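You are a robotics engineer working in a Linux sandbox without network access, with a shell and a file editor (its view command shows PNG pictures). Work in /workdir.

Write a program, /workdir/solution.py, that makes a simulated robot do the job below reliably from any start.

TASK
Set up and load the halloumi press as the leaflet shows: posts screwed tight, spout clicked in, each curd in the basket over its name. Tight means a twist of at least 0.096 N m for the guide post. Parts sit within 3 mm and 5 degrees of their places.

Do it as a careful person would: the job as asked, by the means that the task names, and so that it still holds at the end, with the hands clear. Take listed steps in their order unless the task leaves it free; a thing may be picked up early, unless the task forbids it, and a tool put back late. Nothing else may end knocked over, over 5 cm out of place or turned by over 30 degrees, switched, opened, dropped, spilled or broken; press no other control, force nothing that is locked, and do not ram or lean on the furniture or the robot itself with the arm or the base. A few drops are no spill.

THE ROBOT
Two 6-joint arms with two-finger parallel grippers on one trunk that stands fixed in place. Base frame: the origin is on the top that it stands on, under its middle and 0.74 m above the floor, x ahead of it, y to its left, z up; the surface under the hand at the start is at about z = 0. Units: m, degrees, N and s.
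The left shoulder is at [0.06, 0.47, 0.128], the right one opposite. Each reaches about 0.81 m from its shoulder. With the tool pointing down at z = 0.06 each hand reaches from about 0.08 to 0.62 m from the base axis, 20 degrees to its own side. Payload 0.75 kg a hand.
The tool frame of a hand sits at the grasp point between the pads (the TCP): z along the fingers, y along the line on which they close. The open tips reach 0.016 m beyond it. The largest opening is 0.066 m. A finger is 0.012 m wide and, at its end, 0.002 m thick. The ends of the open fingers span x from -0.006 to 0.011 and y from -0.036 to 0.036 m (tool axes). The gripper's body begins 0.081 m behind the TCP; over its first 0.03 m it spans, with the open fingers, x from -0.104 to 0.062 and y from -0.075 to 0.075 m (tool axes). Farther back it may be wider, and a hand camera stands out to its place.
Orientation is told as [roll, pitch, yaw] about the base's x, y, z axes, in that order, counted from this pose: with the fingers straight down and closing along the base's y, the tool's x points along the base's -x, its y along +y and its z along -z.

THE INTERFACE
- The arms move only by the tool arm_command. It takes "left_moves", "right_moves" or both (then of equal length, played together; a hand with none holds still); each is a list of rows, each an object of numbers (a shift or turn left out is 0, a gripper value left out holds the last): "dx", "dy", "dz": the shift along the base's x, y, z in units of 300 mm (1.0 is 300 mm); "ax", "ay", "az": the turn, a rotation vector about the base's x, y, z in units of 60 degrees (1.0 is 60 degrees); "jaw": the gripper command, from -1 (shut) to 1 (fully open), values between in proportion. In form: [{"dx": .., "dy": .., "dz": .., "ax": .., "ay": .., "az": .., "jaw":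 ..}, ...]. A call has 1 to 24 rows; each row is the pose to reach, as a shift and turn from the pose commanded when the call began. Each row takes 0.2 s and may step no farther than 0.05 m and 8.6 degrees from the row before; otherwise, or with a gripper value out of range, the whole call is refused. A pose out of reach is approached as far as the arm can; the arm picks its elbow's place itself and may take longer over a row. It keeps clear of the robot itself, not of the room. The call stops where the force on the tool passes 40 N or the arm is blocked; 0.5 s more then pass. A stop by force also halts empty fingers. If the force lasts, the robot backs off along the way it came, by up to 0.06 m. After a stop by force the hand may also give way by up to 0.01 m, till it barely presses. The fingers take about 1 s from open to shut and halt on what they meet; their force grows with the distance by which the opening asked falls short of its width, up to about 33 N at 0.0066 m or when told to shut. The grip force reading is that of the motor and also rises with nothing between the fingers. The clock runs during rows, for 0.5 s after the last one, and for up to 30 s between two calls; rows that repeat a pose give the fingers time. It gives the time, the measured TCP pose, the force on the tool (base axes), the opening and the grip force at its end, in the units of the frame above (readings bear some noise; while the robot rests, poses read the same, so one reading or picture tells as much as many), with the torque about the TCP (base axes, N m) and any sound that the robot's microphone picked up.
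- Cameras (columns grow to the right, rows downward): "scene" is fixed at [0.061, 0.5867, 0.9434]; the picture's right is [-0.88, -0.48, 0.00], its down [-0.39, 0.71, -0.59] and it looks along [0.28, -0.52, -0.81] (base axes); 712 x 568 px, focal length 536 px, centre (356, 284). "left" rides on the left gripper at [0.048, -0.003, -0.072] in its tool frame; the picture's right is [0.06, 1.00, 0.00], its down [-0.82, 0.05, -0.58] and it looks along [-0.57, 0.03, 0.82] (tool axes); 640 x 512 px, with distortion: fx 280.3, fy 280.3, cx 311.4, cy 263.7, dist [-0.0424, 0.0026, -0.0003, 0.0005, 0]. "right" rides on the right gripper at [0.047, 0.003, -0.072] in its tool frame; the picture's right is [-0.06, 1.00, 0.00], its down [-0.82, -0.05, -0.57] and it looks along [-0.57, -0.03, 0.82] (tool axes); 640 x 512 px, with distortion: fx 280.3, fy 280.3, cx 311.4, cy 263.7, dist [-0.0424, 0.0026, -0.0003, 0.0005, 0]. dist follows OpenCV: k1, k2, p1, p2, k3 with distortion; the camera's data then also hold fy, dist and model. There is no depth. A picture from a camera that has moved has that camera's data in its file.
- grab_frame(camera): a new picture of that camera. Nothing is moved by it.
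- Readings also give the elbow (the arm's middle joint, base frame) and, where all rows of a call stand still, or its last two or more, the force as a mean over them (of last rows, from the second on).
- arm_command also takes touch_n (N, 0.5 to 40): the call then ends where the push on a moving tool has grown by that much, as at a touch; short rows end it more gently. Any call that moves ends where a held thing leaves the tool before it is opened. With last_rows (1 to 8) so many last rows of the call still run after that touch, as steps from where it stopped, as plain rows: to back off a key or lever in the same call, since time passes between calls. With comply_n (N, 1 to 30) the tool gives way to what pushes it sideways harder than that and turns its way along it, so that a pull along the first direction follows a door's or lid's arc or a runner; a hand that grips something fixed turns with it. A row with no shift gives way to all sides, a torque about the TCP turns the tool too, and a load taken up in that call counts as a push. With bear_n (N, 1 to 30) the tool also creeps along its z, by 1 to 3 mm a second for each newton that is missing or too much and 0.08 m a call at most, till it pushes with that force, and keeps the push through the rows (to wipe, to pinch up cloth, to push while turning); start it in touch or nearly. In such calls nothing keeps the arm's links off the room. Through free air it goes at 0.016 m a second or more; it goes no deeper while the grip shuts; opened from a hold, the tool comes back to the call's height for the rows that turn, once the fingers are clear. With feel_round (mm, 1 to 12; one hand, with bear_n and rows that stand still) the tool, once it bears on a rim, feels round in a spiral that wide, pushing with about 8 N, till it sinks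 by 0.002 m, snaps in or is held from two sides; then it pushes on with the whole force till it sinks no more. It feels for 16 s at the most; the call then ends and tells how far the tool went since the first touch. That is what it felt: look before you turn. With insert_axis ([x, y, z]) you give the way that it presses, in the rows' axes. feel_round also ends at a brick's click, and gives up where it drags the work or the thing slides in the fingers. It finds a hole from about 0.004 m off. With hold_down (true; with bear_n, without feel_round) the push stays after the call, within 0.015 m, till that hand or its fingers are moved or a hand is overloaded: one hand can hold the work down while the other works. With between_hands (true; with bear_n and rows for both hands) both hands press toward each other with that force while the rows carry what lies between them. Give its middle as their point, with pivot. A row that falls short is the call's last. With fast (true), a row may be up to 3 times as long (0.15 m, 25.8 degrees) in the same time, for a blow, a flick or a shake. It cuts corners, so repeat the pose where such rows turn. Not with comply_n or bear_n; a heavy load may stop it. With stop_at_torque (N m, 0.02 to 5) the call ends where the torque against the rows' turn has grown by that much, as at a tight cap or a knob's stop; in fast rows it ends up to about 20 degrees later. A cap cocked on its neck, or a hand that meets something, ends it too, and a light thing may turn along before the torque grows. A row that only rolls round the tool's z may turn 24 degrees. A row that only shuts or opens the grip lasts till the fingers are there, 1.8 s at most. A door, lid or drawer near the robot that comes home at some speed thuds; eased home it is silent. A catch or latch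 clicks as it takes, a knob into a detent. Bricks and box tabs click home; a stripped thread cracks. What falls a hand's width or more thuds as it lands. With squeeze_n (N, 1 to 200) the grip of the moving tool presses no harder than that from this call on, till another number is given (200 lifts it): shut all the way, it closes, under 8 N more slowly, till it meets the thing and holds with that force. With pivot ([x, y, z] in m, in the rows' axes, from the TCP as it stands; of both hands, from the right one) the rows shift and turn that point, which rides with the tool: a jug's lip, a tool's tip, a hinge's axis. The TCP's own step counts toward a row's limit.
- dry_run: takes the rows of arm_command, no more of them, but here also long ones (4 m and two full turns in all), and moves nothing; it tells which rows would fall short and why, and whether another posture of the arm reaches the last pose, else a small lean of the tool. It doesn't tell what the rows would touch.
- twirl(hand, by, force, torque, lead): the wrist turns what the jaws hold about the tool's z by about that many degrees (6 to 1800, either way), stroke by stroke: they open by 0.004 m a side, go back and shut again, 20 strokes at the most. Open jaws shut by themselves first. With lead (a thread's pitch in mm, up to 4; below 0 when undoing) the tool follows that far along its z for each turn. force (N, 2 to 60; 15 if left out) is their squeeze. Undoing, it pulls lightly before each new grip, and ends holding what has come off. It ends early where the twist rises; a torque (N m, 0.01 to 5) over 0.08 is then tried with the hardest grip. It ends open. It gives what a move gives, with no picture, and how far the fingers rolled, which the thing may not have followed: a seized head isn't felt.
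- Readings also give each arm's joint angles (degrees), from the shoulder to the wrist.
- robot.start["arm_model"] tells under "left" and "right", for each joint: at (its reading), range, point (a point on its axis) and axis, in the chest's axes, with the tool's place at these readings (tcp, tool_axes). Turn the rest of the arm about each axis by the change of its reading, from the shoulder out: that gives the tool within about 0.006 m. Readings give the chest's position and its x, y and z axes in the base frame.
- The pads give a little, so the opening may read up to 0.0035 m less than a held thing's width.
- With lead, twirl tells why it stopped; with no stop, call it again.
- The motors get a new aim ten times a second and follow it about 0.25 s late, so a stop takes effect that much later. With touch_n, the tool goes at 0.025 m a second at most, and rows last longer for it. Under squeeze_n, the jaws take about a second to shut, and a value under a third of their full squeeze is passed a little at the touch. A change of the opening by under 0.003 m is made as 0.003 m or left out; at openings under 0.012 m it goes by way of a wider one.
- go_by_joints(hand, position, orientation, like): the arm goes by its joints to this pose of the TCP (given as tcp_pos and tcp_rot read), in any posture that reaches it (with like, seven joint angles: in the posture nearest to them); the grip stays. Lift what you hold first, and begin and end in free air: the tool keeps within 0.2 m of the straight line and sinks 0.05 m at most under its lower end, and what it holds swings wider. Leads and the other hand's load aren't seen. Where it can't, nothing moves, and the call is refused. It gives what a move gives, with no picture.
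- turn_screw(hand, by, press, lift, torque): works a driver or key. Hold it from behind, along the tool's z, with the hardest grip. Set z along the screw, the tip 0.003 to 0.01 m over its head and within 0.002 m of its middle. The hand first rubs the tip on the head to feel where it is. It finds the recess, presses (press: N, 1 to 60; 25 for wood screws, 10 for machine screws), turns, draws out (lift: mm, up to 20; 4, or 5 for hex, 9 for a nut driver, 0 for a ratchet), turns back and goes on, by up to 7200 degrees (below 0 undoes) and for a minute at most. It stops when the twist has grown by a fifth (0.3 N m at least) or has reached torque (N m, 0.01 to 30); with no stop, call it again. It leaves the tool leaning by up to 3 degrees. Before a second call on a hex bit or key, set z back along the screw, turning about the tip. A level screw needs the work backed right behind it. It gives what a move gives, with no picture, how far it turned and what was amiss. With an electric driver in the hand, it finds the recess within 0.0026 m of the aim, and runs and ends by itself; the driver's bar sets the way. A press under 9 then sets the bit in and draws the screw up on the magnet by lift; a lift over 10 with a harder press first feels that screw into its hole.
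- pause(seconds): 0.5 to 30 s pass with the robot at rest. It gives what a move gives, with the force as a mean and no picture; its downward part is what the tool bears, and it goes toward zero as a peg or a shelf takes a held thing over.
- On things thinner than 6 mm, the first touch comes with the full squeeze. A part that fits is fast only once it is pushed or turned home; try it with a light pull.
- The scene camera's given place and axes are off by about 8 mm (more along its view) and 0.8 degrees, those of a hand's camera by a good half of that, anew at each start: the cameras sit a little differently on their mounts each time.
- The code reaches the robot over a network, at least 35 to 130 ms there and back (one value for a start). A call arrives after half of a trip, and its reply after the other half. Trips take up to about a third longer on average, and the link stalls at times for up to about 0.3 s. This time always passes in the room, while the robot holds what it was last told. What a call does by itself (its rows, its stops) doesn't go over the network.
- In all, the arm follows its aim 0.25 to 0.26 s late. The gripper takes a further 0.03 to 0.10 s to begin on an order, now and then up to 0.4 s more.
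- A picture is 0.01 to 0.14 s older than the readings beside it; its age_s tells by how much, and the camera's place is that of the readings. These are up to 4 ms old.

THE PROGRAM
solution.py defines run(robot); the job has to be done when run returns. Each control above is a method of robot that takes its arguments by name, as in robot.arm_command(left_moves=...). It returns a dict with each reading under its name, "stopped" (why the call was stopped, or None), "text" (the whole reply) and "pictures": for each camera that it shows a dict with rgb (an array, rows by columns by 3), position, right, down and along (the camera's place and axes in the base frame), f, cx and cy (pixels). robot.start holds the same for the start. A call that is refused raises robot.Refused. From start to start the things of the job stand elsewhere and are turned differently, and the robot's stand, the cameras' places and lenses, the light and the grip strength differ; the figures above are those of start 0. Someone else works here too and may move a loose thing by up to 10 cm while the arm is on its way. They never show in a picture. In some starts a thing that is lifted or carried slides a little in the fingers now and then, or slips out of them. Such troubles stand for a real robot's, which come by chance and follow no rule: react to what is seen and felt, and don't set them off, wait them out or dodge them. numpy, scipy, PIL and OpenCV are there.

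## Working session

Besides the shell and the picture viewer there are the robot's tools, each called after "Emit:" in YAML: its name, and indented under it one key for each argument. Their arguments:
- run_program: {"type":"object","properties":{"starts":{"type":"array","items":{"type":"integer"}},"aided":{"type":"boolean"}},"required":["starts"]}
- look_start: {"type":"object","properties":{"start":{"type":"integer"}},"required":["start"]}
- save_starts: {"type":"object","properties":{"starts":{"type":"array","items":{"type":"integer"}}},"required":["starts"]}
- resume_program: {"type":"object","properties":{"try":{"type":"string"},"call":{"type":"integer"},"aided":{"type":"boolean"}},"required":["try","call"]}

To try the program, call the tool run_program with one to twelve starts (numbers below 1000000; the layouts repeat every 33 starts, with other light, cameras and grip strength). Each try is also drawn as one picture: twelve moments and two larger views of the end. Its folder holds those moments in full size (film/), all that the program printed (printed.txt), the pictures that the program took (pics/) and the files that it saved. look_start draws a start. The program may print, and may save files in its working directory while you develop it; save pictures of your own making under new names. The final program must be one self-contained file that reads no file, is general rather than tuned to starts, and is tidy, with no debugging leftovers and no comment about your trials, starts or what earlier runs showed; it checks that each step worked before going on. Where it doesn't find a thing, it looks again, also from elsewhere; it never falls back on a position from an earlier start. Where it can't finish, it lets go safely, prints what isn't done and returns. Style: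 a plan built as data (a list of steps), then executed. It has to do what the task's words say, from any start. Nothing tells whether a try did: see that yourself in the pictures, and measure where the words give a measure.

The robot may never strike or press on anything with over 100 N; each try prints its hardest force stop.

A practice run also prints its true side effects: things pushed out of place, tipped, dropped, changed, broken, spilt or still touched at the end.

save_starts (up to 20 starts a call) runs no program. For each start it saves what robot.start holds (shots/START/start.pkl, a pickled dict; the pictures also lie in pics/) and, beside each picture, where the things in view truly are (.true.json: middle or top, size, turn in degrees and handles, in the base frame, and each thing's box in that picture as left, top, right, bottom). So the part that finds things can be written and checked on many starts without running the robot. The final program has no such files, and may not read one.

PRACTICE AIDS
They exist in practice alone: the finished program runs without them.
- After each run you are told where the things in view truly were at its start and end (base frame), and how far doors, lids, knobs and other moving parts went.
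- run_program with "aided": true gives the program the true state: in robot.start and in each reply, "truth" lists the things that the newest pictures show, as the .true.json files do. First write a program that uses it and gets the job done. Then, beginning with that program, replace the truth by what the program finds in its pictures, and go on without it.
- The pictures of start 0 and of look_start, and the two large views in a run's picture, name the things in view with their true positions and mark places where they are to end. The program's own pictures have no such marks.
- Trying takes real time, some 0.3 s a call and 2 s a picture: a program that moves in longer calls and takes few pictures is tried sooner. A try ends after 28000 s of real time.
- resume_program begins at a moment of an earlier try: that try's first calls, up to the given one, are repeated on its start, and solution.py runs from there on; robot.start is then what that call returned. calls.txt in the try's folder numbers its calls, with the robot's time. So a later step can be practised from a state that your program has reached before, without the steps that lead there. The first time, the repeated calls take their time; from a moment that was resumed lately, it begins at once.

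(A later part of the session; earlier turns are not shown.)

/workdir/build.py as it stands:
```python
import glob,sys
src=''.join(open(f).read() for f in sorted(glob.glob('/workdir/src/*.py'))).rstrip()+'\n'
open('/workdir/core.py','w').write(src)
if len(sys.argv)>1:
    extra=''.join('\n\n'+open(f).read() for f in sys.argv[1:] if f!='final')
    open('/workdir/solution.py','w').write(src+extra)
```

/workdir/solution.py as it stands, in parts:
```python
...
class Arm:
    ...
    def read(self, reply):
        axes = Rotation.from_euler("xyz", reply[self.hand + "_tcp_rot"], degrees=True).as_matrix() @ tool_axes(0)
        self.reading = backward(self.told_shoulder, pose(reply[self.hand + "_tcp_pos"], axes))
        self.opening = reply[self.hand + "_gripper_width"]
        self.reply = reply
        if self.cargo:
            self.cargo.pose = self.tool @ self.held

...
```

```bash
cd /workdir && sed -n 331,640p src/h_workshop.py
```

```text
        for gate, end in zip(gates, [*gates[1:], 0]):
            arm.settle(shifted(seat, gate * way), foot, (0.6 if leg.final else 2) * MM, arc)
            height = self.lower(arm, seat, way, foot, end, arc)
            if height > end + (handling.slack if leg.final else 12) * MM:
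                arm.glide(shifted(seat, (gates[0] + HOVER) * way), 0.25)
                return False
        if leg.final and not handling.guided:
            arm.settle(shifted(seat, (max(height, 0) + 0.5 * MM) * way), foot, 0.7 * MM, arc)
        return True

    def bring(self, leg):
        """Carries the held thing over its target, aims by a look at both and lowers it;
        where it is held up, a little to one side."""
        arm, kind, handling = leg.arm, leg.arm.cargo.kind, HANDLING[leg.arm.cargo.kind]
        gates = np.array(handling.gates if leg.final else [6]) * MM
        way = UP + handling.slant * leg.target[:3, 0]
        hover = shifted(leg.target, (gates[0] + HOVER) * way) @ inverse(arm.held)
        unclear = leg.final and self.clarity(arm, hover) < CLEAR_ENOUGH
        shift = self.sight_from_aside(arm, hover) if unclear else pose()
        self.travel(arm, backward(arm.shoulder, hover))
        for aside in DODGES if handling.guided else DODGES[:8]:
            self.fit_in_hand(leg, arm.look())
            if leg.final and not unclear:
                shift = self.board_shift([arm.view])
            if self.descend(leg, shift @ leg.target @ pose(aside), gates, way):
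                return
        raise Trouble(f"the {kind} doesn't go down into its place")

    def click_in(self, arm, thing):
        """Presses the held thing home, and opens the fingers while they still bear on it."""
        arm.press(HARDEST_PRESS)
        if arm.clicked:
            arm.grip(self.busy[1])
        if not arm.clicked:
            raise Trouble(f"the {thing.kind} doesn't click in")

    def let_go(self):
        """Opens the fingers and draws the hand back, by the first way that is within its reach."""
        arm, opening = self.busy
        arm.load, arm.cargo, self.carried = 0.0, None, None
        arm.relax()
        arm.grip(opening)
        self.busy = None
        for shift in ((standoff(arm.tool) - arm.tool)[:3, 3], -STANDOFF * arm.tool[:3, 2], 0.4 * STANDOFF * UP):
            if arm.line(arm.tool, shifted(arm.tool, shift)) is not None:
                return arm.glide(shifted(arm.tool, shift), 0.3)

    def set_down(self, leg, origin):
        """Lifts the held thing clear and sets it down on the table: where it was taken, or else on a free spot."""
        arm, relief = leg.arm, self.relief(leg.arm.cargo)
        if not np.isfinite(relief.crowding(arm, arm.q[None], arm.opening, arm.cargo_skin)):
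            with contextlib.suppress(Trouble):
                arm.glide(shifted(arm.tool, (HANDLING[origin.kind].gates[0] * MM + HOVER) * UP), 0.25)
        home = [origin.pose] * (not origin.placed)
        ways = ways_down(leg, home, relief) + ways_down(leg, free_spots(origin, relief), relief)[:2]
        for way in ways + [replace(leg, target=spot, final=False) for spot in home]:
            with contextlib.suppress(Trouble):
                if arm.holding:
                    return self.bring(way)
        raise Trouble(f"the {origin.kind} can't be set down")

    def free_hands(self):
        """Sets down what is held and draws the hand back. What has slipped out is to be looked for under it."""
        if self.carried:
            leg, origin = self.carried
            if leg.arm.holding:
                self.set_down(leg, origin)
            else:
                thing, below = leg.arm.cargo, leg.arm.tool[:3, 3] * [1, 1, 0]
                ends = [end for end in (origin, replace(origin, pose=leg.target, placed=leg.final))
                        if norm((end.centre - below)[:2]) < 0.06]
                end = (*ends, Thing(thing.kind, shifted(LOOKS[thing.kind].rest, below)))[0]
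                thing.pose, thing.placed, thing.lost = end.pose, end.placed, True
        if self.busy:
            self.let_go()

    def make_room(self, thing):
        """Sets the nearest loose part that a hand can take on a free spot, away from the thing."""
        for other in self.loose_beside(thing, 90 * MM):
            relief = self.relief(other)
            for spot in free_spots(other, self.relief()):
                if norm(spot[:3, 3] - thing.centre) > other.shape.radius + thing.shape.radius + 0.09:
                    leg = replace(first_leg(self.arms, other, spot, relief), final=False)
                    if leg.arm:
                        self.take(other, leg)
                        self.bring(leg)
                        return self.let_go()
        raise Trouble(f"no hand can bring the {thing.kind} to its place")

    def carry_to(self, thing, goal, click):
        """Takes the thing to the goal on the board, by way of other spots where no one grasp serves."""
        for _ in range(6):
            relief = self.relief(thing)
            leg = first_leg(self.arms, thing, goal, relief)
            if leg.cost > 3 * COST_OF_A_LEG:
                leg = first_leg(self.arms, thing, goal, relief, free_spots(thing, relief))
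            if leg.arm is None:
                self.make_room(thing)
                continue
            self.take(thing, leg)
            self.bring(leg)
            if leg.final and click:
                self.click_in(leg.arm, thing)
            thing.placed = leg.final
            if leg.final:
                return
            self.let_go()
        raise Trouble(f"the {thing.kind} gets no nearer to its place")

    def rehearse(self, arm, post, stroke, stretches):
        """Makes the stroke with open fingers. Gives it so corrected that the post keeps its place
        between them, and for each stretch the twist that is no more than the joints' friction."""
        arm.settle(shifted(stroke[0], self.sight(arm, post)[:3, 3]), STROKE_PINCH)
        seen, idle = [self.sight(arm, post)[:3, 3]], []
        path = backward(arm.shoulder, shifted(stroke, seen[0]))
        for stretch in stretches:
            arm.drive(path[stretch], relax=False)
            idle.append(arm.twist)
            seen.append(self.sight(arm, post)[:3, 3])
        arm.follow(path[::-1])
        drift = np.polynomial.polynomial.polyfit([0] + [stretch[-1] for stretch in stretches], seen, 2)
        drift = np.polynomial.polynomial.polyval(np.arange(len(stroke)), drift).T
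        return shifted(stroke, drift - drift[0]), idle

    def screw(self, post):
        """Turns the post on its stud, stroke by stroke, till it keeps resisting with more than the twist asked for."""
        arm, stroke = best_stroke(self.arms, pose(post.pose[:3, 3]), self.relief(post))
        sweep, resisted = (len(stroke) - 1) * STROKE_STEP, []
        stretches = np.array_split(np.arange(1, len(stroke)), max(round(sweep / 35), 2))
        self.approach(arm, shifted(stroke[0], post.pose[:3, 3]), STROKE_OPENING)
        self.busy = arm, STROKE_OPENING
        stroke, idle = self.rehearse(arm, post, stroke, stretches)
        for _ in range(MOST_TURNING // sweep):
            before, tools = post.centre, shifted(stroke, self.sight(arm, post)[:3, 3])
            if norm((post.centre - before)[:2]) > 4 * MM:
                arm.balk("its strokes drag the board along")
            path = backward(arm.shoulder, tools)
            arm.settle(tools[0], STROKE_PINCH)
            self.close_on(arm, post, POST_WIDTH * MM)
            for stretch, friction in zip(stretches, idle):
                arm.drive(path[stretch], free=False, relax=False)
                resisted.append(arm.twist - friction > TIGHT)
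                if sum(resisted[-4:]) >= 3:
                    return
            arm.grip(STROKE_OPENING)
            arm.follow(path[::-1])
        raise Trouble("the post doesn't get tight")

    def stand_down(self):
        """Lets go of what is held and parks both arms, as far as that can be done."""
        for action in (self.free_hands, self.free_hands, *[functools.partial(self.park, arm) for arm in self.arms]):
            with contextlib.suppress(Trouble):
                action()


# ------------------------------------------------------------------- the steps

ALLOWED_SHIFT, ALLOWED_TURN = 3 * MM, 5 * DEG
SHARES = (0.65, 0.7, 0.8, 0.9, 0.95, 1, 1, 1, 1, 1)


@dataclass(frozen=True)
class Step:
    """A part, its seat and heading on the board in millimetres and degrees, how it is made fast there,
    and the steps whose parts it covers."""
    kind: str
    seat: tuple
    yaw: float = 0.0
    fastening: str = ""
    covers: tuple = ()

    def __str__(self):
        return f"the {self.kind} at {self.seat[1]:+.0f} mm along the board"

    def place(self, board):
        return board.pose @ pose(np.array(self.seat) * MM, about_z(self.yaw * DEG))


def misfit(thing, place):
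    """How far the thing is from the place, as a share of what the task allows.
    A shift down into its support is likely an error of sight, and counts for less."""
    miss = inverse(place) @ thing.pose
    shift = apply(miss, thing.shape.centre) - thing.shape.centre
    shift[2] *= 1 if shift[2] > 0 else 0.5
    return max(norm(shift) / ALLOWED_SHIFT, max(lean(miss), np.arcsin(abs(miss[1, 0])) * thing.turns) / ALLOWED_TURN)


class Workshop(Hands):
    """Does the steps and checks them."""

    def __init__(self, robot):
        super().__init__(robot)
        self.parts, self.seated = {}, set()

    def choose(self, step):
        """The part that suits the step and is the easiest to bring."""
        flavour = self.names[step.seat[1]] if step.kind == "curd" else ""
        loose = [thing for thing in self.all_of(step.kind)
                 if thing not in self.parts.values() and thing.flavour == flavour]
        goal = step.place(self.board)
        return min(loose, key=lambda thing: (first_leg(self.arms, thing, goal, self.relief(thing)).cost,
                                             abs(thing.centre[1])))

    def goal(self, step):
        """The step's place, shifted along with the part that it goes on."""
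        place = step.place(self.board)
        for below in step.covers:
            offset = self.parts[below].centre - replace(self.parts[below], pose=below.place(self.board)).centre
            place = shifted(place, HANDLING[step.kind].follows * offset * [1, 1, 0])
        return place

    def tighten(self, step):
        """Screws the post down. That may walk the board, which is looked at anew."""
        post = self.parts[step]
        try:
            self.screw(post)
        finally:
            walk, post.pose = (post.pose - step.place(self.board))[:3, 3], step.place(self.board)
            self.move_board(pose(walk * [1, 1, 0]))
        self.seated.add(step)
        self.let_go()
        self.locate_board()

    def measure(self, step, count):
        """The misfit of the step's part, against the board, in pictures from so many sides."""
        thing = self.parts[step]
        views = self.look_at(replace(thing, pose=step.place(self.board)).marks, count, 0.16)
        self.move_board(self.board_shift(views, thing))
        for view in views:
            view.stand_at(inverse(self.board_shift([view], thing)) @ view.tool)
        thing.pose = step.place(self.board)
        thing.lost = not self.refit(thing, views, [ASKEW, PERCHED])
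        return np.inf if thing.lost else misfit(thing, step.place(self.board))

    def fit(self, step, share):
        """Places and fastens the step's part unless that is done, and checks it: one that may stand
        askew to this share of what is allowed, since the parts that follow may still shift it."""
        self.find_the_lost()
        thing = self.parts[step] = self.parts.get(step) or self.choose(step)
        for below in step.covers if not thing.placed else ():
            self.complete(below, SHARES[3:])
        if not thing.placed or not (step in self.seated or step.fastening == "screw"):
            self.seated.discard(step)
            self.carry_to(thing, self.goal(step), step.fastening == "click")
            if step.fastening != "screw":
                self.seated.add(step)
            self.let_go()
        if step not in self.seated:
            self.tighten(step)
        allowed = 1 if HANDLING[step.kind].guided and step.fastening != "click" else share
        if all(self.measure(step, count) > allowed for count in (2, 4)):
            if step.fastening != "screw":
                self.seated.discard(step)
            raise Trouble(f"the {thing.kind} doesn't sit in its place")

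    def complete(self, step, shares=SHARES):
        """Does the step. After trouble it frees the hands, looks at the board anew and tries again."""
        trouble = None
        for share in shares:
            try:
                if trouble:
                    self.free_hands()
                    self.locate_board()
                return self.fit(step, share)
            except Trouble as reason:
                trouble = reason
        raise Defeat(trouble)


# ------------------------------------------------------------------- the plan

def layer(kind, height, below=None):
    """A step for each of the board's rings, each one covering that of the layer below."""
    return [Step(kind, (0, y, height), covers=(below[i],) if below else ()) for i, y in enumerate(RING_Y)]


BEAM_SEAT = DECK + BASKET_FLOOR + CURD_HEIGHT + FOLLOWER_HEIGHT
BASKETS = layer("basket", DECK)
CURDS = layer("curd", DECK + BASKET_FLOOR, BASKETS)
FOLLOWERS = layer("follower", DECK + BASKET_FLOOR + CURD_HEIGHT, CURDS)
BEAM = Step("beam", (0, 0, BEAM_SEAT), covers=tuple(FOLLOWERS))
PLAN = [
    *[Step("post", (0, y, DECK), fastening="screw") for y in (STUD_Y, -STUD_Y)],
    Step("cup", CUP_SEAT),
    Step("spout", CRADLE_SEAT, 180, "click"),
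    *BASKETS,
    *CURDS,
    *FOLLOWERS,
    BEAM,
    *[Step("weight", (0, y, BEAM_SEAT + BEAM_TOP), covers=(BEAM,)) for y in (PEG_Y, -PEG_Y)],
]


def run(robot):
    shop, left = Workshop(robot), list(PLAN)
    try:
        shop.survey()
        shop.read_names()
        while left:
            shop.complete(left[0])
            left.pop(0)
    except (Trouble, Defeat) as reason:
        print(f"Stopped, for {reason}. Not done: {'; '.join(map(str, left))}.")
    finally:
        shop.stand_down()
```

```bash
cd /workdir && rm -rf src_036 && cp -r src src_036 && python3 build.py x_dev.py x_e2.py && python3 -c "import ast;ast.parse(open('solution.py').read());print('ok')" && cat x_e2.py | head -80 && df -h . | tail -1 && free -m
```

```text
ok
# dev: full runs with truth log; in some starts the harness itself drops things on the way
import random
DROPS={1:[0,1,2,3,4,5],2:[0,2,3,4,5,6],3:[1,2,3,4,7],4:[8,10,12,13,16,17],6:[9,11,14,15,16,18]}.get(START%33,[])*(START<66)
STEPS=range(len(PLAN)) if not DROPS else range(4,len(PLAN)) if min(DROPS)>=8 else sorted(DROPS)
RND=random.Random(START); NOW=[None]
_go=Table.go
def go(s,arm,goal):
    if not(arm.cargo and NOW[0] in DROPS): return _go(s,arm,goal)
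    DROPS.remove(NOW[0]); P=np.vstack(route(arm,goal,s.relief(arm.cargo))); arm.follow(P[:max(3,int(len(P)*RND.uniform(.2,1)))])
    shout('DROP',arm.cargo.kind,arm.cargo.centre*1e3,'lean %.0f'%(lean(arm.cargo.pose)/DEG)); arm.grip(WIDEST); arm.balk('the held thing left the tool')
Table.go=go
_stray=find_stray
def find_stray(t,views,known,middle,reach):
    f,m=_stray(t,views,known,middle,reach); say('    stray',t.kind,'reach %.2f merit %.2f'%(reach,m),f.centre*1e3,'lean %.0f'%(lean(f.pose)/DEG))
    for v in nearest_views(views,f.centre,1): overlay(v,[(f.shape,f.pose)],'%04d_%s_stray_%d'%(ROBOT.n,t.kind,v.call),known)
    dump([v.arm for v in views],views,'stray_%04d.pkl'%ROBOT.n,thing=dict(t.__dict__),known=[dict(k.__dict__) for k in known],middle=middle,reach=reach)
    return f,m
class Logged:
    def __init__(s,r): s.__dict__.update(r=r,start=r.start,Refused=r.Refused)
    def __getattr__(s,k):
        f=getattr(s.r,k)
        def g(*a,**kw):
            out=f(*a,**kw)
            if out.get('truth'):
                with open('truth.pkl','ab') as o: pickle.dump((ROBOT.n,NOW[0],out['truth']),o)
            return out
        return g
def run(robot):
    shop=fresh(Logged(robot)); shop.survey(); shop.read_names(); say(shop.names,[(t.flavour,t.lost) for t in shop.all_of('curd')])
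    test=bool(DROPS)
    try:
        for i in STEPS:
            NOW[0]=i; say('=== STEP',i,PLAN[i].kind); save(shop)
            try: shop.complete(PLAN[i])
            except (Trouble,Defeat) as e:
                shout('GIVEN UP',i,e)
                if not test: return
                shop.stand_down()
                if i>=8: return
                for t in [t for t in shop.things if t.lost]: t.lost=False; shop.parts[PLAN[i]]=t
        NOW[0]=19; save(shop); shout('DONE')
        if not test:
            for i in (12,13,14,15,8,11,2,3): say('FINAL',i,'%.2f'%shop.measure(PLAN[i],2))
    finally: shop.stand_down()
/dev/vda        252G  8.1G   74G  10% /
               total        used        free      shared  buff/cache   available
Mem:            3984         396        3342          13         527        3587
Swap:              0           0           0
```

Emit:
run_program:
  starts: [166,167,168,169,171,172,176,183,184,187,188,191]
  aided: true

```text
start 166: the program ran to its end; ended at 3794 s after 1199 calls; force stops 0; side effects: none; picture: runs/036_start166/film.png
truly, at the start (base frame, m): draining board middle [0.437, 0.057, 0.048], turned -87.0 degrees; whey cup middle [0.283, -0.1, 0.023], turned -100.0 degrees; rush basket middle [0.342, 0.306, 0.018], turned -139.0 degrees; plain curd middle [0.278, -0.189, 0.028], turned 23.0 degrees; curd follower middle [0.273, 0.394, 0.015], turned 154.0 degrees; rush basket middle [0.556, 0.487, 0.018], turned 112.0 degrees; mint curd middle [0.109, -0.135, 0.022], turned -20.0 degrees; curd follower middle [0.191, 0.302, 0.015], turned 118.0 degrees; rush basket middle [0.46, 0.319, 0.018], turned 70.0 degrees; plain curd middle [0.551, -0.199, 0.028], turned -87.0 degrees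; curd follower middle [0.247, 0.496, 0.015], turned 71.0 degrees; rush basket middle [0.54, 0.295, 0.018], turned -90.0 degrees; chilli curd middle [0.713, -0.363, 0.022], turned -91.0 degrees; curd follower middle [0.663, 0.344, 0.015], turned 114.0 degrees; press beam middle [0.196, 0.036, 0.028], turned -93.0 degrees; press weight middle [0.274, -0.437, 0.015], turned 158.0 degrees
truly, at the end (base frame, m): draining board middle [0.437, 0.057, 0.048], turned -87.0 degrees; whey cup middle [0.283, -0.1, 0.023], turned -100.0 degrees; rush basket middle [0.342, 0.306, 0.018], turned -139.0 degrees; plain curd middle [0.278, -0.189, 0.028], turned 23.0 degrees; rush basket middle [0.556, 0.487, 0.018], turned 112.0 degrees; mint curd middle [0.109, -0.135, 0.022], turned -20.0 degrees; curd follower middle [0.191, 0.302, 0.015], turned 118.0 degrees; rush basket middle [0.46, 0.319, 0.018], turned 70.0 degrees; plain curd middle [0.551, -0.199, 0.028], turned -87.0 degrees; curd follower middle [0.247, 0.496, 0.015], turned 71.0 degrees; rush basket middle [0.54, 0.295, 0.018], turned -90.0 degrees; chilli curd middle [0.713, -0.363, 0.022], turned -91.0 degrees; curd follower middle [0.663, 0.344, 0.015], turned 114.0 degrees; press beam middle [0.196, 0.036, 0.028], turned -93.0 degrees; press weight middle [0.274, -0.437, 0.015], turned 158.0 degrees; press weight middle [0.722, -0.27, 0.015], turned -17.0 degrees
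[121] TROUBLE step 0 the left arm was stopped: stopped in row 12 (left hand): the held thing left the tool; the commanded pose is now the measured one
[265] TROUBLE step 0 the post isn't where it was
[722] TROUBLE step 0 the fingers didn't close on the post
[1198] GIVEN UP 0 a post isn't found

start 167: the program ran to its end; ended at 4141 s after 1630 calls; force stops 0; side effects: none; picture: runs/036_start167/film.png
truly, at the start (base frame, m): draining board middle [0.412, 0.011, 0.048], turned -85.0 degrees; whey cup middle [0.096, 0.039, 0.023], turned -111.0 degrees; rush basket middle [0.418, 0.259, 0.018], turned -3.0 degrees; plain curd middle [0.479, -0.259, 0.028], turned 42.0 degrees; curd follower middle [0.063, 0.262, 0.015], turned -50.0 degrees; rush basket middle [0.214, 0.263, 0.018], turned -60.0 degrees; mint curd middle [0.379, -0.5, 0.022], turned -74.0 degrees; curd follower middle [0.325, 0.335, 0.015], turned -8.0 degrees; rush basket middle [0.284, 0.418, 0.018], turned -57.0 degrees; plain curd middle [0.623, -0.315, 0.022], turned -39.0 degrees; curd follower middle [0.533, 0.438, 0.015], turned -84.0 degrees; rush basket middle [0.737, 0.246, 0.018], turned -34.0 degrees; chilli curd middle [0.308, -0.293, 0.025], turned -120.0 degrees; curd follower middle [0.64, 0.267, 0.015], turned -33.0 degrees; press beam middle [0.225, -0.004, 0.028], turned -89.0 degrees; press weight middle [0.5, -0.405, 0.015], turned 101.0 degrees
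truly, at the end (base frame, m): draining board middle [0.409, 0.011, 0.048], turned -87.0 degrees; whey cup middle [0.344, 0.006, 0.031], turned 19.0 degrees; rush basket middle [0.45, -0.02, 0.103], turned 0.0 degrees; plain curd middle [0.444, 0.111, 0.111], turned -30.0 degrees; curd follower middle [0.452, -0.087, 0.148], turned 75.0 degrees; rush basket middle [0.447, 0.046, 0.103], turned -154.0 degrees; mint curd middle [0.448, 0.048, 0.111], turned -99.0 degrees; curd follower middle [0.452, -0.019, 0.148], turned 30.0 degrees; rush basket middle [0.444, 0.111, 0.103], turned -47.0 degrees; plain curd middle [0.45, -0.019, 0.111], turned -28.0 degrees; curd follower middle [0.444, 0.112, 0.148], turned 137.0 degrees; rush basket middle [0.453, -0.085, 0.103], turned -53.0 degrees; chilli curd middle [0.454, -0.086, 0.111], turned -49.0 degrees; curd follower middle [0.447, 0.047, 0.148], turned -52.0 degrees; press beam middle [0.45, 0.013, 0.19], turned -87.0 degrees; press weight middle [0.447, 0.08, 0.194], turned 96.0 degrees
[471] TROUBLE step 2 the cup doesn't sit in its place
[1524] DONE

start 168: the program ran to its end; ended at 4137 s after 1669 calls; force stops 0; side effects: none; picture: runs/036_start168/film.png
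truly, at the start (base frame, m): draining board middle [0.428, -0.093, 0.048], turned -91.0 degrees; whey cup middle [0.241, -0.146, 0.023], turned -80.0 degrees; rush basket middle [0.225, 0.245, 0.018], turned 82.0 degrees; plain curd middle [0.539, -0.564, 0.022], turned -144.0 degrees; curd follower middle [0.531, 0.339, 0.015], turned -159.0 degrees; rush basket middle [0.341, 0.203, 0.018], turned 14.0 degrees; mint curd middle [0.421, -0.589, 0.022], turned 5.0 degrees; curd follower middle [0.432, 0.159, 0.015], turned -76.0 degrees; rush basket middle [0.676, 0.175, 0.018], turned -175.0 degrees; plain curd middle [0.149, -0.239, 0.022], turned 71.0 degrees; curd follower middle [0.32, 0.307, 0.015], turned -59.0 degrees; rush basket middle [0.547, 0.189, 0.018], turned 53.0 degrees; chilli curd middle [0.403, -0.427, 0.022], turned -103.0 degrees; curd follower middle [0.428, 0.289, 0.015], turned -112.0 degrees; press beam middle [0.142, -0.011, 0.028], turned 92.0 degrees; press weight middle [0.379, -0.519, 0.015], turned 9.0 degrees
truly, at the end (base frame, m): draining board middle [0.423, -0.095, 0.048], turned -92.0 degrees; whey cup middle [0.358, -0.093, 0.031], turned 90.0 degrees; rush basket middle [0.46, -0.13, 0.103], turned -19.0 degrees; plain curd middle [0.46, -0.13, 0.111], turned 176.0 degrees; curd follower middle [0.466, 0.002, 0.148], turned 154.0 degrees; rush basket middle [0.466, 0.002, 0.103], turned 31.0 degrees; mint curd middle [0.464, -0.064, 0.111], turned -81.0 degrees; curd follower middle [0.46, -0.13, 0.148], turned -139.0 degrees; rush basket middle [0.458, -0.196, 0.103], turned 55.0 degrees; plain curd middle [0.467, 0.002, 0.111], turned 165.0 degrees; curd follower middle [0.458, -0.197, 0.148], turned -63.0 degrees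; rush basket middle [0.463, -0.065, 0.103], turned 58.0 degrees; chilli curd middle [0.458, -0.197, 0.111], turned -144.0 degrees; curd follower middle [0.464, -0.064, 0.148], turned -100.0 degrees; press beam middle [0.462, -0.098, 0.19], turned -92.0 degrees; press weight middle [0.465, -0.032, 0.194], turned 163.0 degrees
[271] TROUBLE step 1 the post isn't where it was
[1559] DONE

start 169: the program ran to its end; ended at 4126 s after 1642 calls; force stops 0; side effects: none; picture: runs/036_start169/film.png
truly, at the start (base frame, m): draining board middle [0.447, 0.06, 0.048], turned -95.0 degrees; whey cup middle [0.287, -0.054, 0.023], turned -95.0 degrees; rush basket middle [0.109, 0.142, 0.018], turned -1.0 degrees; plain curd middle [0.449, -0.233, 0.026], turned 37.0 degrees; curd follower middle [0.089, 0.226, 0.015], turned 18.0 degrees; rush basket middle [0.353, 0.369, 0.018], turned -127.0 degrees; mint curd middle [0.106, -0.077, 0.022], turned -7.0 degrees; curd follower middle [0.324, 0.448, 0.015], turned -180.0 degrees; rush basket middle [0.673, 0.468, 0.018], turned -138.0 degrees; plain curd middle [0.284, -0.369, 0.022], turned -105.0 degrees; curd follower middle [0.23, 0.454, 0.015], turned -61.0 degrees; rush basket middle [0.639, 0.327, 0.018], turned -114.0 degrees; chilli curd middle [0.585, -0.355, 0.022], turned 74.0 degrees; curd follower middle [0.524, 0.332, 0.015], turned 146.0 degrees; press beam middle [0.215, 0.048, 0.028], turned -92.0 degrees; press weight middle [0.397, -0.432, 0.015], turned 64.0 degrees
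truly, at the end (base frame, m): draining board middle [0.447, 0.061, 0.048], turned -94.0 degrees; whey cup middle [0.382, 0.066, 0.031], turned -70.0 degrees; rush basket middle [0.494, 0.157, 0.103], turned -42.0 degrees; plain curd middle [0.495, 0.155, 0.111], turned -29.0 degrees; curd follower middle [0.495, 0.156, 0.148], turned -47.0 degrees; rush basket middle [0.489, 0.091, 0.103], turned 94.0 degrees; mint curd middle [0.489, 0.092, 0.111], turned 56.0 degrees; curd follower middle [0.489, 0.092, 0.148], turned 78.0 degrees; rush basket middle [0.479, -0.041, 0.103], turned 135.0 degrees; plain curd middle [0.485, 0.025, 0.111], turned -178.0 degrees; curd follower middle [0.479, -0.04, 0.148], turned 145.0 degrees; rush basket middle [0.484, 0.025, 0.103], turned -148.0 degrees; chilli curd middle [0.478, -0.04, 0.111], turned 175.0 degrees; curd follower middle [0.485, 0.026, 0.148], turned 157.0 degrees; press beam middle [0.487, 0.058, 0.19], turned -94.0 degrees; press weight middle [0.483, -0.008, 0.194], turned 22.0 degrees
[718] TROUBLE step 8 the right arm was stopped: stopped in row 4 (right hand): the held thing left the tool; the commanded pose is now the measured one
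[1539] DONE

start 171: the program ran to its end; ended at 4865 s after 1937 calls; force stops 0; side effects: none; picture: runs/036_start171/film.png
truly, at the start (base frame, m): draining board middle [0.42, 0.059, 0.048], turned -89.0 degrees; whey cup middle [0.329, -0.295, 0.023], turned 63.0 degrees; rush basket middle [0.466, 0.493, 0.018], turned -3.0 degrees; plain curd middle [0.339, -0.459, 0.022], turned 159.0 degrees; curd follower middle [0.319, 0.506, 0.015], turned -128.0 degrees; rush basket middle [0.31, 0.403, 0.018], turned -96.0 degrees; mint curd middle [0.219, 0.032, 0.022], turned -31.0 degrees; curd follower middle [0.168, 0.275, 0.015], turned -73.0 degrees; rush basket middle [0.248, 0.131, 0.018], turned -49.0 degrees; plain curd middle [0.47, -0.36, 0.022], turned 1.0 degrees; curd follower middle [0.389, 0.318, 0.015], turned -166.0 degrees; rush basket middle [0.631, 0.384, 0.018], turned -73.0 degrees; chilli curd middle [0.528, -0.282, 0.022], turned -42.0 degrees; curd follower middle [0.252, 0.264, 0.015], turned -162.0 degrees; press beam middle [0.109, -0.029, 0.028], turned -84.0 degrees; press weight middle [0.265, -0.053, 0.015], turned -19.0 degrees
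truly, at the end (base frame, m): draining board middle [0.421, 0.06, 0.048], turned -92.0 degrees; whey cup middle [0.355, 0.062, 0.031], turned -169.0 degrees; rush basket middle [0.461, 0.025, 0.103], turned -132.0 degrees; plain curd middle [0.46, 0.025, 0.111], turned -53.0 degrees; curd follower middle [0.46, 0.026, 0.148], turned 81.0 degrees; rush basket middle [0.462, 0.091, 0.103], turned 151.0 degrees; mint curd middle [0.462, 0.091, 0.111], turned 117.0 degrees; curd follower middle [0.457, -0.041, 0.148], turned 9.0 degrees; rush basket middle [0.457, -0.04, 0.103], turned 2.0 degrees; plain curd middle [0.464, 0.157, 0.111], turned 105.0 degrees; curd follower middle [0.464, 0.156, 0.148], turned -130.0 degrees; rush basket middle [0.464, 0.157, 0.103], turned -59.0 degrees; chilli curd middle [0.457, -0.041, 0.111], turned -10.0 degrees; curd follower middle [0.461, 0.092, 0.148], turned -66.0 degrees; press beam middle [0.462, 0.058, 0.19], turned 88.0 degrees; press weight middle [0.464, 0.123, 0.194], turned -59.0 degrees
[518] TROUBLE step 2 the cup doesn't sit in its place
[598] TROUBLE step 2 the cup doesn't sit in its place
[697] TROUBLE step 2 the cup doesn't sit in its place
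[1248] TROUBLE step 10 the curd doesn't sit in its place
[1819] DONE

start 172: the program ran to its end; ended at 4013 s after 1572 calls; force stops 0; side effects: none; picture: runs/036_start172/film.png
truly, at the start (base frame, m): draining board middle [0.397, 0.057, 0.048], turned -84.0 degrees; whey cup middle [0.247, -0.293, 0.023], turned -94.0 degrees; rush basket middle [0.217, 0.324, 0.018], turned 36.0 degrees; plain curd middle [0.507, -0.271, 0.022], turned -87.0 degrees; curd follower middle [0.506, 0.458, 0.015], turned 162.0 degrees; rush basket middle [0.074, 0.13, 0.018], turned 42.0 degrees; mint curd middle [0.359, -0.418, 0.022], turned -52.0 degrees; curd follower middle [0.213, 0.471, 0.015], turned -109.0 degrees; rush basket middle [0.327, 0.342, 0.018], turned 146.0 degrees; plain curd middle [0.655, -0.236, 0.022], turned -90.0 degrees; curd follower middle [0.352, 0.492, 0.015], turned 107.0 degrees; rush basket middle [0.629, 0.357, 0.018], turned 25.0 degrees; chilli curd middle [0.125, 0.0, 0.022], turned -43.0 degrees; curd follower middle [0.463, 0.382, 0.015], turned 93.0 degrees; press beam middle [0.24, 0.083, 0.028], turned -89.0 degrees; press weight middle [0.125, -0.229, 0.015], turned -63.0 degrees
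truly, at the end (base frame, m): draining board middle [0.397, 0.06, 0.048], turned -85.0 degrees; whey cup middle [0.331, 0.054, 0.031], turned 163.0 degrees; rush basket middle [0.433, 0.096, 0.103], turned 65.0 degrees; plain curd middle [0.429, 0.162, 0.111], turned 1.0 degrees; curd follower middle [0.439, 0.031, 0.148], turned -125.0 degrees; rush basket middle [0.428, 0.163, 0.103], turned -5.0 degrees; mint curd middle [0.434, 0.096, 0.111], turned 43.0 degrees; curd follower middle [0.444, -0.036, 0.148], turned 9.0 degrees; rush basket middle [0.445, -0.035, 0.103], turned -148.0 degrees; plain curd middle [0.438, 0.03, 0.111], turned -119.0 degrees; curd follower middle [0.434, 0.096, 0.148], turned 151.0 degrees; rush basket middle [0.439, 0.031, 0.103], turned -38.0 degrees; chilli curd middle [0.444, -0.036, 0.111], turned 61.0 degrees; curd follower middle [0.428, 0.163, 0.148], turned 11.0 degrees; press beam middle [0.436, 0.063, 0.19], turned -85.0 degrees; press weight middle [0.431, 0.128, 0.194], turned 24.0 degrees
[870] TROUBLE step 10 the curd isn't where it was
[1450] DONE

start 176: the program ran to its end; ended at 4270 s after 1700 calls; force stops 0; side effects: none; picture: runs/036_start176/film.png
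truly, at the start (base frame, m): draining board middle [0.421, 0.15, 0.048], turned -90.0 degrees; whey cup middle [0.289, 0.048, 0.023], turned -85.0 degrees; rush basket middle [0.233, 0.586, 0.018], turned -122.0 degrees; plain curd middle [0.277, -0.175, 0.022], turned -172.0 degrees; curd follower middle [0.293, 0.499, 0.015], turned -98.0 degrees; rush basket middle [0.366, 0.407, 0.018], turned -103.0 degrees; mint curd middle [0.269, -0.259, 0.022], turned -101.0 degrees; curd follower middle [0.362, 0.525, 0.015], turned -88.0 degrees; rush basket middle [0.485, 0.444, 0.018], turned -164.0 degrees; plain curd middle [0.419, -0.319, 0.022], turned -122.0 degrees; curd follower middle [0.195, 0.485, 0.015], turned 25.0 degrees; rush basket middle [0.62, 0.487, 0.018], turned -150.0 degrees; chilli curd middle [0.427, -0.406, 0.022], turned 58.0 degrees; curd follower middle [0.492, 0.601, 0.015], turned 83.0 degrees; press beam middle [0.209, 0.137, 0.028], turned -94.0 degrees; press weight middle [0.585, -0.235, 0.015], turned 116.0 degrees
truly, at the end (base frame, m): draining board middle [0.423, 0.154, 0.048], turned -92.0 degrees; whey cup middle [0.357, 0.157, 0.031], turned 26.0 degrees; rush basket middle [0.459, 0.054, 0.103], turned 49.0 degrees; plain curd middle [0.466, 0.251, 0.111], turned -69.0 degrees; curd follower middle [0.466, 0.252, 0.148], turned 170.0 degrees; rush basket middle [0.465, 0.185, 0.103], turned 85.0 degrees; mint curd middle [0.465, 0.185, 0.111], turned -2.0 degrees; curd follower middle [0.461, 0.12, 0.148], turned 135.0 degrees; rush basket middle [0.466, 0.252, 0.103], turned -54.0 degrees; plain curd middle [0.463, 0.119, 0.111], turned -36.0 degrees; curd follower middle [0.458, 0.053, 0.148], turned 165.0 degrees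; rush basket middle [0.462, 0.119, 0.103], turned 103.0 degrees; chilli curd middle [0.458, 0.053, 0.111], turned -41.0 degrees; curd follower middle [0.464, 0.186, 0.148], turned 163.0 degrees; press beam middle [0.464, 0.152, 0.19], turned 88.0 degrees; press weight middle [0.462, 0.086, 0.194], turned -145.0 degrees
[691] TROUBLE step 8 the left arm was stopped: stopped in row 8 (left hand): the held thing left the tool; the commanded pose is now the measured one
[997] TROUBLE step 10 the curd doesn't sit in its place
[1069] TROUBLE step 10 the curd doesn't sit in its place
[1612] DONE

start 183: the program ran to its end; ended at 4925 s after 1893 calls; force stops 0; side effects: none; picture: runs/036_start183/film.png
truly, at the start (base frame, m): draining board middle [0.421, 0.05, 0.048], turned -90.0 degrees; whey cup middle [0.256, -0.051, 0.023], turned -114.0 degrees; rush basket middle [0.251, 0.194, 0.018], turned -116.0 degrees; plain curd middle [0.239, -0.145, 0.026], turned -174.0 degrees; curd follower middle [0.201, 0.389, 0.015], turned -63.0 degrees; rush basket middle [0.359, 0.301, 0.018], turned 170.0 degrees; mint curd middle [0.35, -0.215, 0.028], turned -84.0 degrees; curd follower middle [0.724, 0.432, 0.015], turned 162.0 degrees; rush basket middle [0.464, 0.283, 0.018], turned 167.0 degrees; plain curd middle [0.506, -0.308, 0.022], turned -98.0 degrees; curd follower middle [0.366, 0.387, 0.015], turned 32.0 degrees; rush basket middle [0.458, 0.378, 0.018], turned -110.0 degrees; chilli curd middle [0.128, -0.323, 0.022], turned 58.0 degrees; curd follower middle [0.684, 0.361, 0.015], turned -3.0 degrees; press beam middle [0.153, 0.083, 0.028], turned -85.0 degrees; press weight middle [0.416, -0.327, 0.015], turned -170.0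 degrees
truly, at the end (base frame, m): draining board middle [0.418, 0.05, 0.048], turned -91.0 degrees; whey cup middle [0.352, 0.051, 0.031], turned -3.0 degrees; curd follower middle [0.458, 0.017, 0.148], turned 177.0 degrees; rush basket middle [0.458, 0.017, 0.103], turned -168.0 degrees; mint curd middle [0.458, 0.083, 0.111], turned 5.0 degrees; curd follower middle [0.456, -0.05, 0.148], turned 79.0 degrees; rush basket middle [0.456, -0.05, 0.103], turned -171.0 degrees; plain curd middle [0.457, 0.016, 0.111], turned -167.0 degrees; curd follower middle [0.459, 0.149, 0.148], turned 24.0 degrees; rush basket middle [0.459, 0.083, 0.103], turned 113.0 degrees; chilli curd middle [0.455, -0.051, 0.111], turned 28.0 degrees; curd follower middle [0.458, 0.083, 0.148], turned -48.0 degrees; press beam middle [0.458, 0.048, 0.19], turned -91.0 degrees; press weight middle [0.458, 0.114, 0.194], turned 152.0 degrees; press weight middle [0.457, -0.018, 0.194], turned -179.0 degrees; whey spout middle [0.383, 0.05, 0.074], turned -91.0 degrees
[761] TROUBLE step 8 the left arm was stopped: stopped in row 7 (left hand): the held thing left the tool; the commanded pose is now the measured one
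[1035] TROUBLE step 9 the curd doesn't sit in its place
[1118] TROUBLE step 9 the curd doesn't sit in its place
[1778] DONE

start 184: the program ran to its end; ended at 4011 s after 1559 calls; force stops 0; side effects: none; picture: runs/036_start184/film.png
truly, at the start (base frame, m): draining board middle [0.398, 0.054, 0.048], turned -85.0 degrees; whey cup middle [0.176, -0.288, 0.023], turned -152.0 degrees; rush basket middle [0.458, 0.514, 0.018], turned -18.0 degrees; plain curd middle [0.529, -0.477, 0.022], turned 18.0 degrees; curd follower middle [0.26, 0.359, 0.015], turned -9.0 degrees; rush basket middle [0.052, 0.137, 0.018], turned 103.0 degrees; mint curd middle [0.412, -0.389, 0.022], turned -62.0 degrees; curd follower middle [0.64, 0.453, 0.015], turned -145.0 degrees; rush basket middle [0.659, 0.332, 0.018], turned -108.0 degrees; plain curd middle [0.651, -0.311, 0.022], turned 39.0 degrees; curd follower middle [0.46, 0.295, 0.015], turned -179.0 degrees; rush basket middle [0.551, 0.338, 0.018], turned 19.0 degrees; chilli curd middle [0.411, -0.19, 0.028], turned -61.0 degrees; curd follower middle [0.371, 0.295, 0.015], turned 111.0 degrees; press beam middle [0.218, 0.061, 0.028], turned -88.0 degrees; press weight middle [0.237, -0.367, 0.015], turned -176.0 degrees
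truly, at the end (base frame, m): draining board middle [0.399, 0.057, 0.048], turned -87.0 degrees; whey cup middle [0.334, 0.054, 0.031], turned 54.0 degrees; rush basket middle [0.437, 0.093, 0.103], turned 158.0 degrees; plain curd middle [0.433, 0.158, 0.111], turned -32.0 degrees; curd follower middle [0.432, 0.16, 0.148], turned 61.0 degrees; rush basket middle [0.433, 0.158, 0.103], turned 47.0 degrees; mint curd middle [0.437, 0.094, 0.111], turned -89.0 degrees; curd follower middle [0.44, 0.027, 0.148], turned -165.0 degrees; rush basket middle [0.444, -0.04, 0.103], turned -127.0 degrees; plain curd middle [0.44, 0.026, 0.111], turned 50.0 degrees; curd follower middle [0.445, -0.039, 0.148], turned -168.0 degrees; rush basket middle [0.441, 0.026, 0.103], turned -61.0 degrees; chilli curd middle [0.444, -0.039, 0.111], turned 61.0 degrees; curd follower middle [0.437, 0.094, 0.148], turned 174.0 degrees; press beam middle [0.439, 0.059, 0.19], turned 93.0 degrees; press weight middle [0.443, -0.007, 0.194], turned -60.0 degrees
[1439] DONE

start 187: the program ran to its end; ended at 4467 s after 1742 calls; force stops 0; side effects: none; picture: runs/036_start187/film.png
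truly, at the start (base frame, m): draining board middle [0.458, -0.052, 0.048], turned -88.0 degrees; whey cup middle [0.306, -0.156, 0.023], turned -102.0 degrees; rush basket middle [0.237, 0.375, 0.018], turned 54.0 degrees; plain curd middle [0.22, -0.318, 0.026], turned -13.0 degrees; curd follower middle [0.125, 0.258, 0.015], turned -67.0 degrees; rush basket middle [0.355, 0.265, 0.018], turned 31.0 degrees; mint curd middle [0.474, -0.384, 0.022], turned -99.0 degrees; curd follower middle [0.242, 0.263, 0.015], turned 77.0 degrees; rush basket middle [0.304, 0.175, 0.018], turned 180.0 degrees; plain curd middle [0.657, -0.325, 0.022], turned -93.0 degrees; curd follower middle [0.447, 0.218, 0.015], turned 57.0 degrees; rush basket middle [0.478, 0.33, 0.018], turned 61.0 degrees; chilli curd middle [0.348, -0.344, 0.025], turned -60.0 degrees; curd follower middle [0.534, 0.18, 0.015], turned 8.0 degrees; press beam middle [0.205, -0.056, 0.028], turned 81.0 degrees; press weight middle [0.27, -0.481, 0.015], turned 30.0 degrees
truly, at the end (base frame, m): draining board middle [0.459, -0.056, 0.048], turned -88.0 degrees; whey cup middle [0.394, -0.059, 0.031], turned 163.0 degrees; rush basket middle [0.501, -0.153, 0.103], turned -65.0 degrees; plain curd middle [0.5, -0.087, 0.111], turned -115.0 degrees; curd follower middle [0.499, -0.088, 0.148], turned -155.0 degrees; rush basket middle [0.499, -0.087, 0.103], turned 56.0 degrees; mint curd middle [0.498, -0.02, 0.111], turned -179.0 degrees; curd follower middle [0.497, -0.021, 0.148], turned 111.0 degrees; rush basket middle [0.494, 0.044, 0.103], turned 168.0 degrees; plain curd middle [0.495, 0.045, 0.111], turned -106.0 degrees; curd follower middle [0.495, 0.045, 0.148], turned 165.0 degrees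; rush basket middle [0.496, -0.021, 0.103], turned -41.0 degrees; chilli curd middle [0.502, -0.153, 0.111], turned 19.0 degrees; curd follower middle [0.502, -0.154, 0.148], turned 168.0 degrees; press beam middle [0.499, -0.054, 0.19], turned 92.0 degrees; press weight middle [0.502, -0.12, 0.194], turned -5.0 degrees
[1047] TROUBLE step 11 the curd doesn't sit in its place
[1177] TROUBLE step 13 the follower isn't where it was
[1633] DONE

start 188: the program ran to its end; ended at 4802 s after 1819 calls; force stops 0; side effects: none; picture: runs/036_start188/film.png
truly, at the start (base frame, m): draining board middle [0.336, -0.01, 0.048], turned -91.0 degrees; whey cup middle [0.031, -0.237, 0.023], turned -161.0 degrees; rush basket middle [-0.012, 0.241, 0.018], turned 6.0 degrees; plain curd middle [0.019, -0.319, 0.022], turned 167.0 degrees; curd follower middle [0.044, 0.097, 0.015], turned -177.0 degrees; rush basket middle [0.226, 0.251, 0.018], turned 141.0 degrees; mint curd middle [0.177, 0.034, 0.022], turned 0.0 degrees; curd follower middle [0.108, 0.33, 0.015], turned -151.0 degrees; rush basket middle [0.309, 0.254, 0.018], turned -90.0 degrees; plain curd middle [0.282, -0.328, 0.022], turned 44.0 degrees; curd follower middle [0.285, 0.425, 0.015], turned -46.0 degrees; rush basket middle [0.492, 0.283, 0.018], turned -42.0 degrees; chilli curd middle [0.368, -0.343, 0.022], turned -13.0 degrees; curd follower middle [0.367, 0.351, 0.015], turned -165.0 degrees; press beam middle [0.12, 0.0, 0.028], turned -90.0 degrees; press weight middle [0.457, -0.406, 0.015], turned -74.0 degrees
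truly, at the end (base frame, m): draining board middle [0.338, -0.01, 0.048], turned -90.0 degrees; whey cup middle [0.273, -0.009, 0.031], turned -24.0 degrees; rush basket middle [0.376, -0.108, 0.103], turned 141.0 degrees; plain curd middle [0.377, -0.043, 0.111], turned 33.0 degrees; curd follower middle [0.376, -0.045, 0.148], turned 25.0 degrees; rush basket middle [0.377, 0.023, 0.103], turned -128.0 degrees; mint curd middle [0.377, 0.023, 0.111], turned 139.0 degrees; curd follower middle [0.376, -0.108, 0.148], turned 89.0 degrees; rush basket middle [0.377, -0.043, 0.103], turned -75.0 degrees; plain curd middle [0.376, 0.088, 0.111], turned 135.0 degrees; curd follower middle [0.376, 0.023, 0.148], turned 22.0 degrees; rush basket middle [0.378, 0.09, 0.103], turned -12.0 degrees; chilli curd middle [0.377, -0.108, 0.111], turned 28.0 degrees; curd follower middle [0.376, 0.089, 0.148], turned -97.0 degrees; press beam middle [0.376, -0.01, 0.19], turned -90.0 degrees; press weight middle [0.377, 0.056, 0.194], turned 94.0 degrees
[939] TROUBLE step 11 the right arm was stopped: stopped in row 13 (right hand): the held thing left the tool; the commanded pose is now the measured one
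[1492] TROUBLE step 17 the weight doesn't sit in its place
[1520] TROUBLE step 17 the left arm was stopped: stopped in row 6 (left hand): the held thing left the tool; the commanded pose is now the measured one
[1711] DONE

start 191: the program ran to its end; ended at 4849 s after 1833 calls; force stops 0; side effects: none; picture: runs/036_start191/film.png
truly, at the start (base frame, m): draining board middle [0.421, 0.05, 0.048], turned -90.0 degrees; whey cup middle [0.26, -0.007, 0.023], turned -49.0 degrees; rush basket middle [0.417, 0.31, 0.018], turned -48.0 degrees; plain curd middle [0.248, -0.095, 0.022], turned 123.0 degrees; curd follower middle [0.294, 0.389, 0.015], turned -90.0 degrees; rush basket middle [0.526, 0.313, 0.018], turned 86.0 degrees; mint curd middle [0.509, -0.29, 0.022], turned -166.0 degrees; curd follower middle [0.244, 0.18, 0.015], turned 48.0 degrees; rush basket middle [0.182, 0.36, 0.018], turned 39.0 degrees; plain curd middle [0.442, -0.424, 0.022], turned -81.0 degrees; curd follower middle [0.419, 0.459, 0.015], turned -179.0 degrees; rush basket middle [0.328, 0.498, 0.018], turned -51.0 degrees; chilli curd middle [0.206, -0.314, 0.022], turned -12.0 degrees; curd follower middle [0.645, 0.361, 0.015], turned -132.0 degrees; press beam middle [0.117, 0.06, 0.028], turned -87.0 degrees; press weight middle [0.147, -0.204, 0.015], turned -29.0 degrees
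truly, at the end (base frame, m): draining board middle [0.423, 0.053, 0.048], turned -91.0 degrees; whey cup middle [0.358, 0.053, 0.031], turned 131.0 degrees; rush basket middle [0.462, 0.018, 0.103], turned -34.0 degrees; rush basket middle [0.464, 0.151, 0.103], turned -147.0 degrees; curd follower middle [0.463, 0.086, 0.148], turned 100.0 degrees; rush basket middle [0.462, -0.045, 0.103], turned 142.0 degrees; plain curd middle [0.463, 0.018, 0.111], turned -135.0 degrees; curd follower middle [0.462, 0.02, 0.148], turned 21.0 degrees; chilli curd middle [0.461, -0.046, 0.111], turned 47.0 degrees; curd follower middle [0.459, -0.047, 0.148], turned -126.0 degrees; press beam middle [0.464, 0.052, 0.19], turned -91.0 degrees; press weight middle [0.465, 0.117, 0.194], turned 38.0 degrees; press weight middle [0.464, -0.013, 0.194], turned 14.0 degrees; whey spout middle [0.387, 0.053, 0.074], turned -91.0 degrees; guide post middle [0.461, -0.104, 0.148], turned 162.0 degrees; guide post middle [0.464, 0.209, 0.148], turned -76.0 degrees
[442] TROUBLE step 2 the cup isn't where it was
[905] TROUBLE step 9 the right arm was stopped: it is held up
[962] TROUBLE step 9 the right arm was stopped: stopped in row 8 (right hand): the held thing left the tool; the commanded pose is now the measured one
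[1173] TROUBLE step 11 the right arm was stopped: stopped in row 10 (right hand): the held thing left the tool; the commanded pose is now the measured one
[1721] DONE
```

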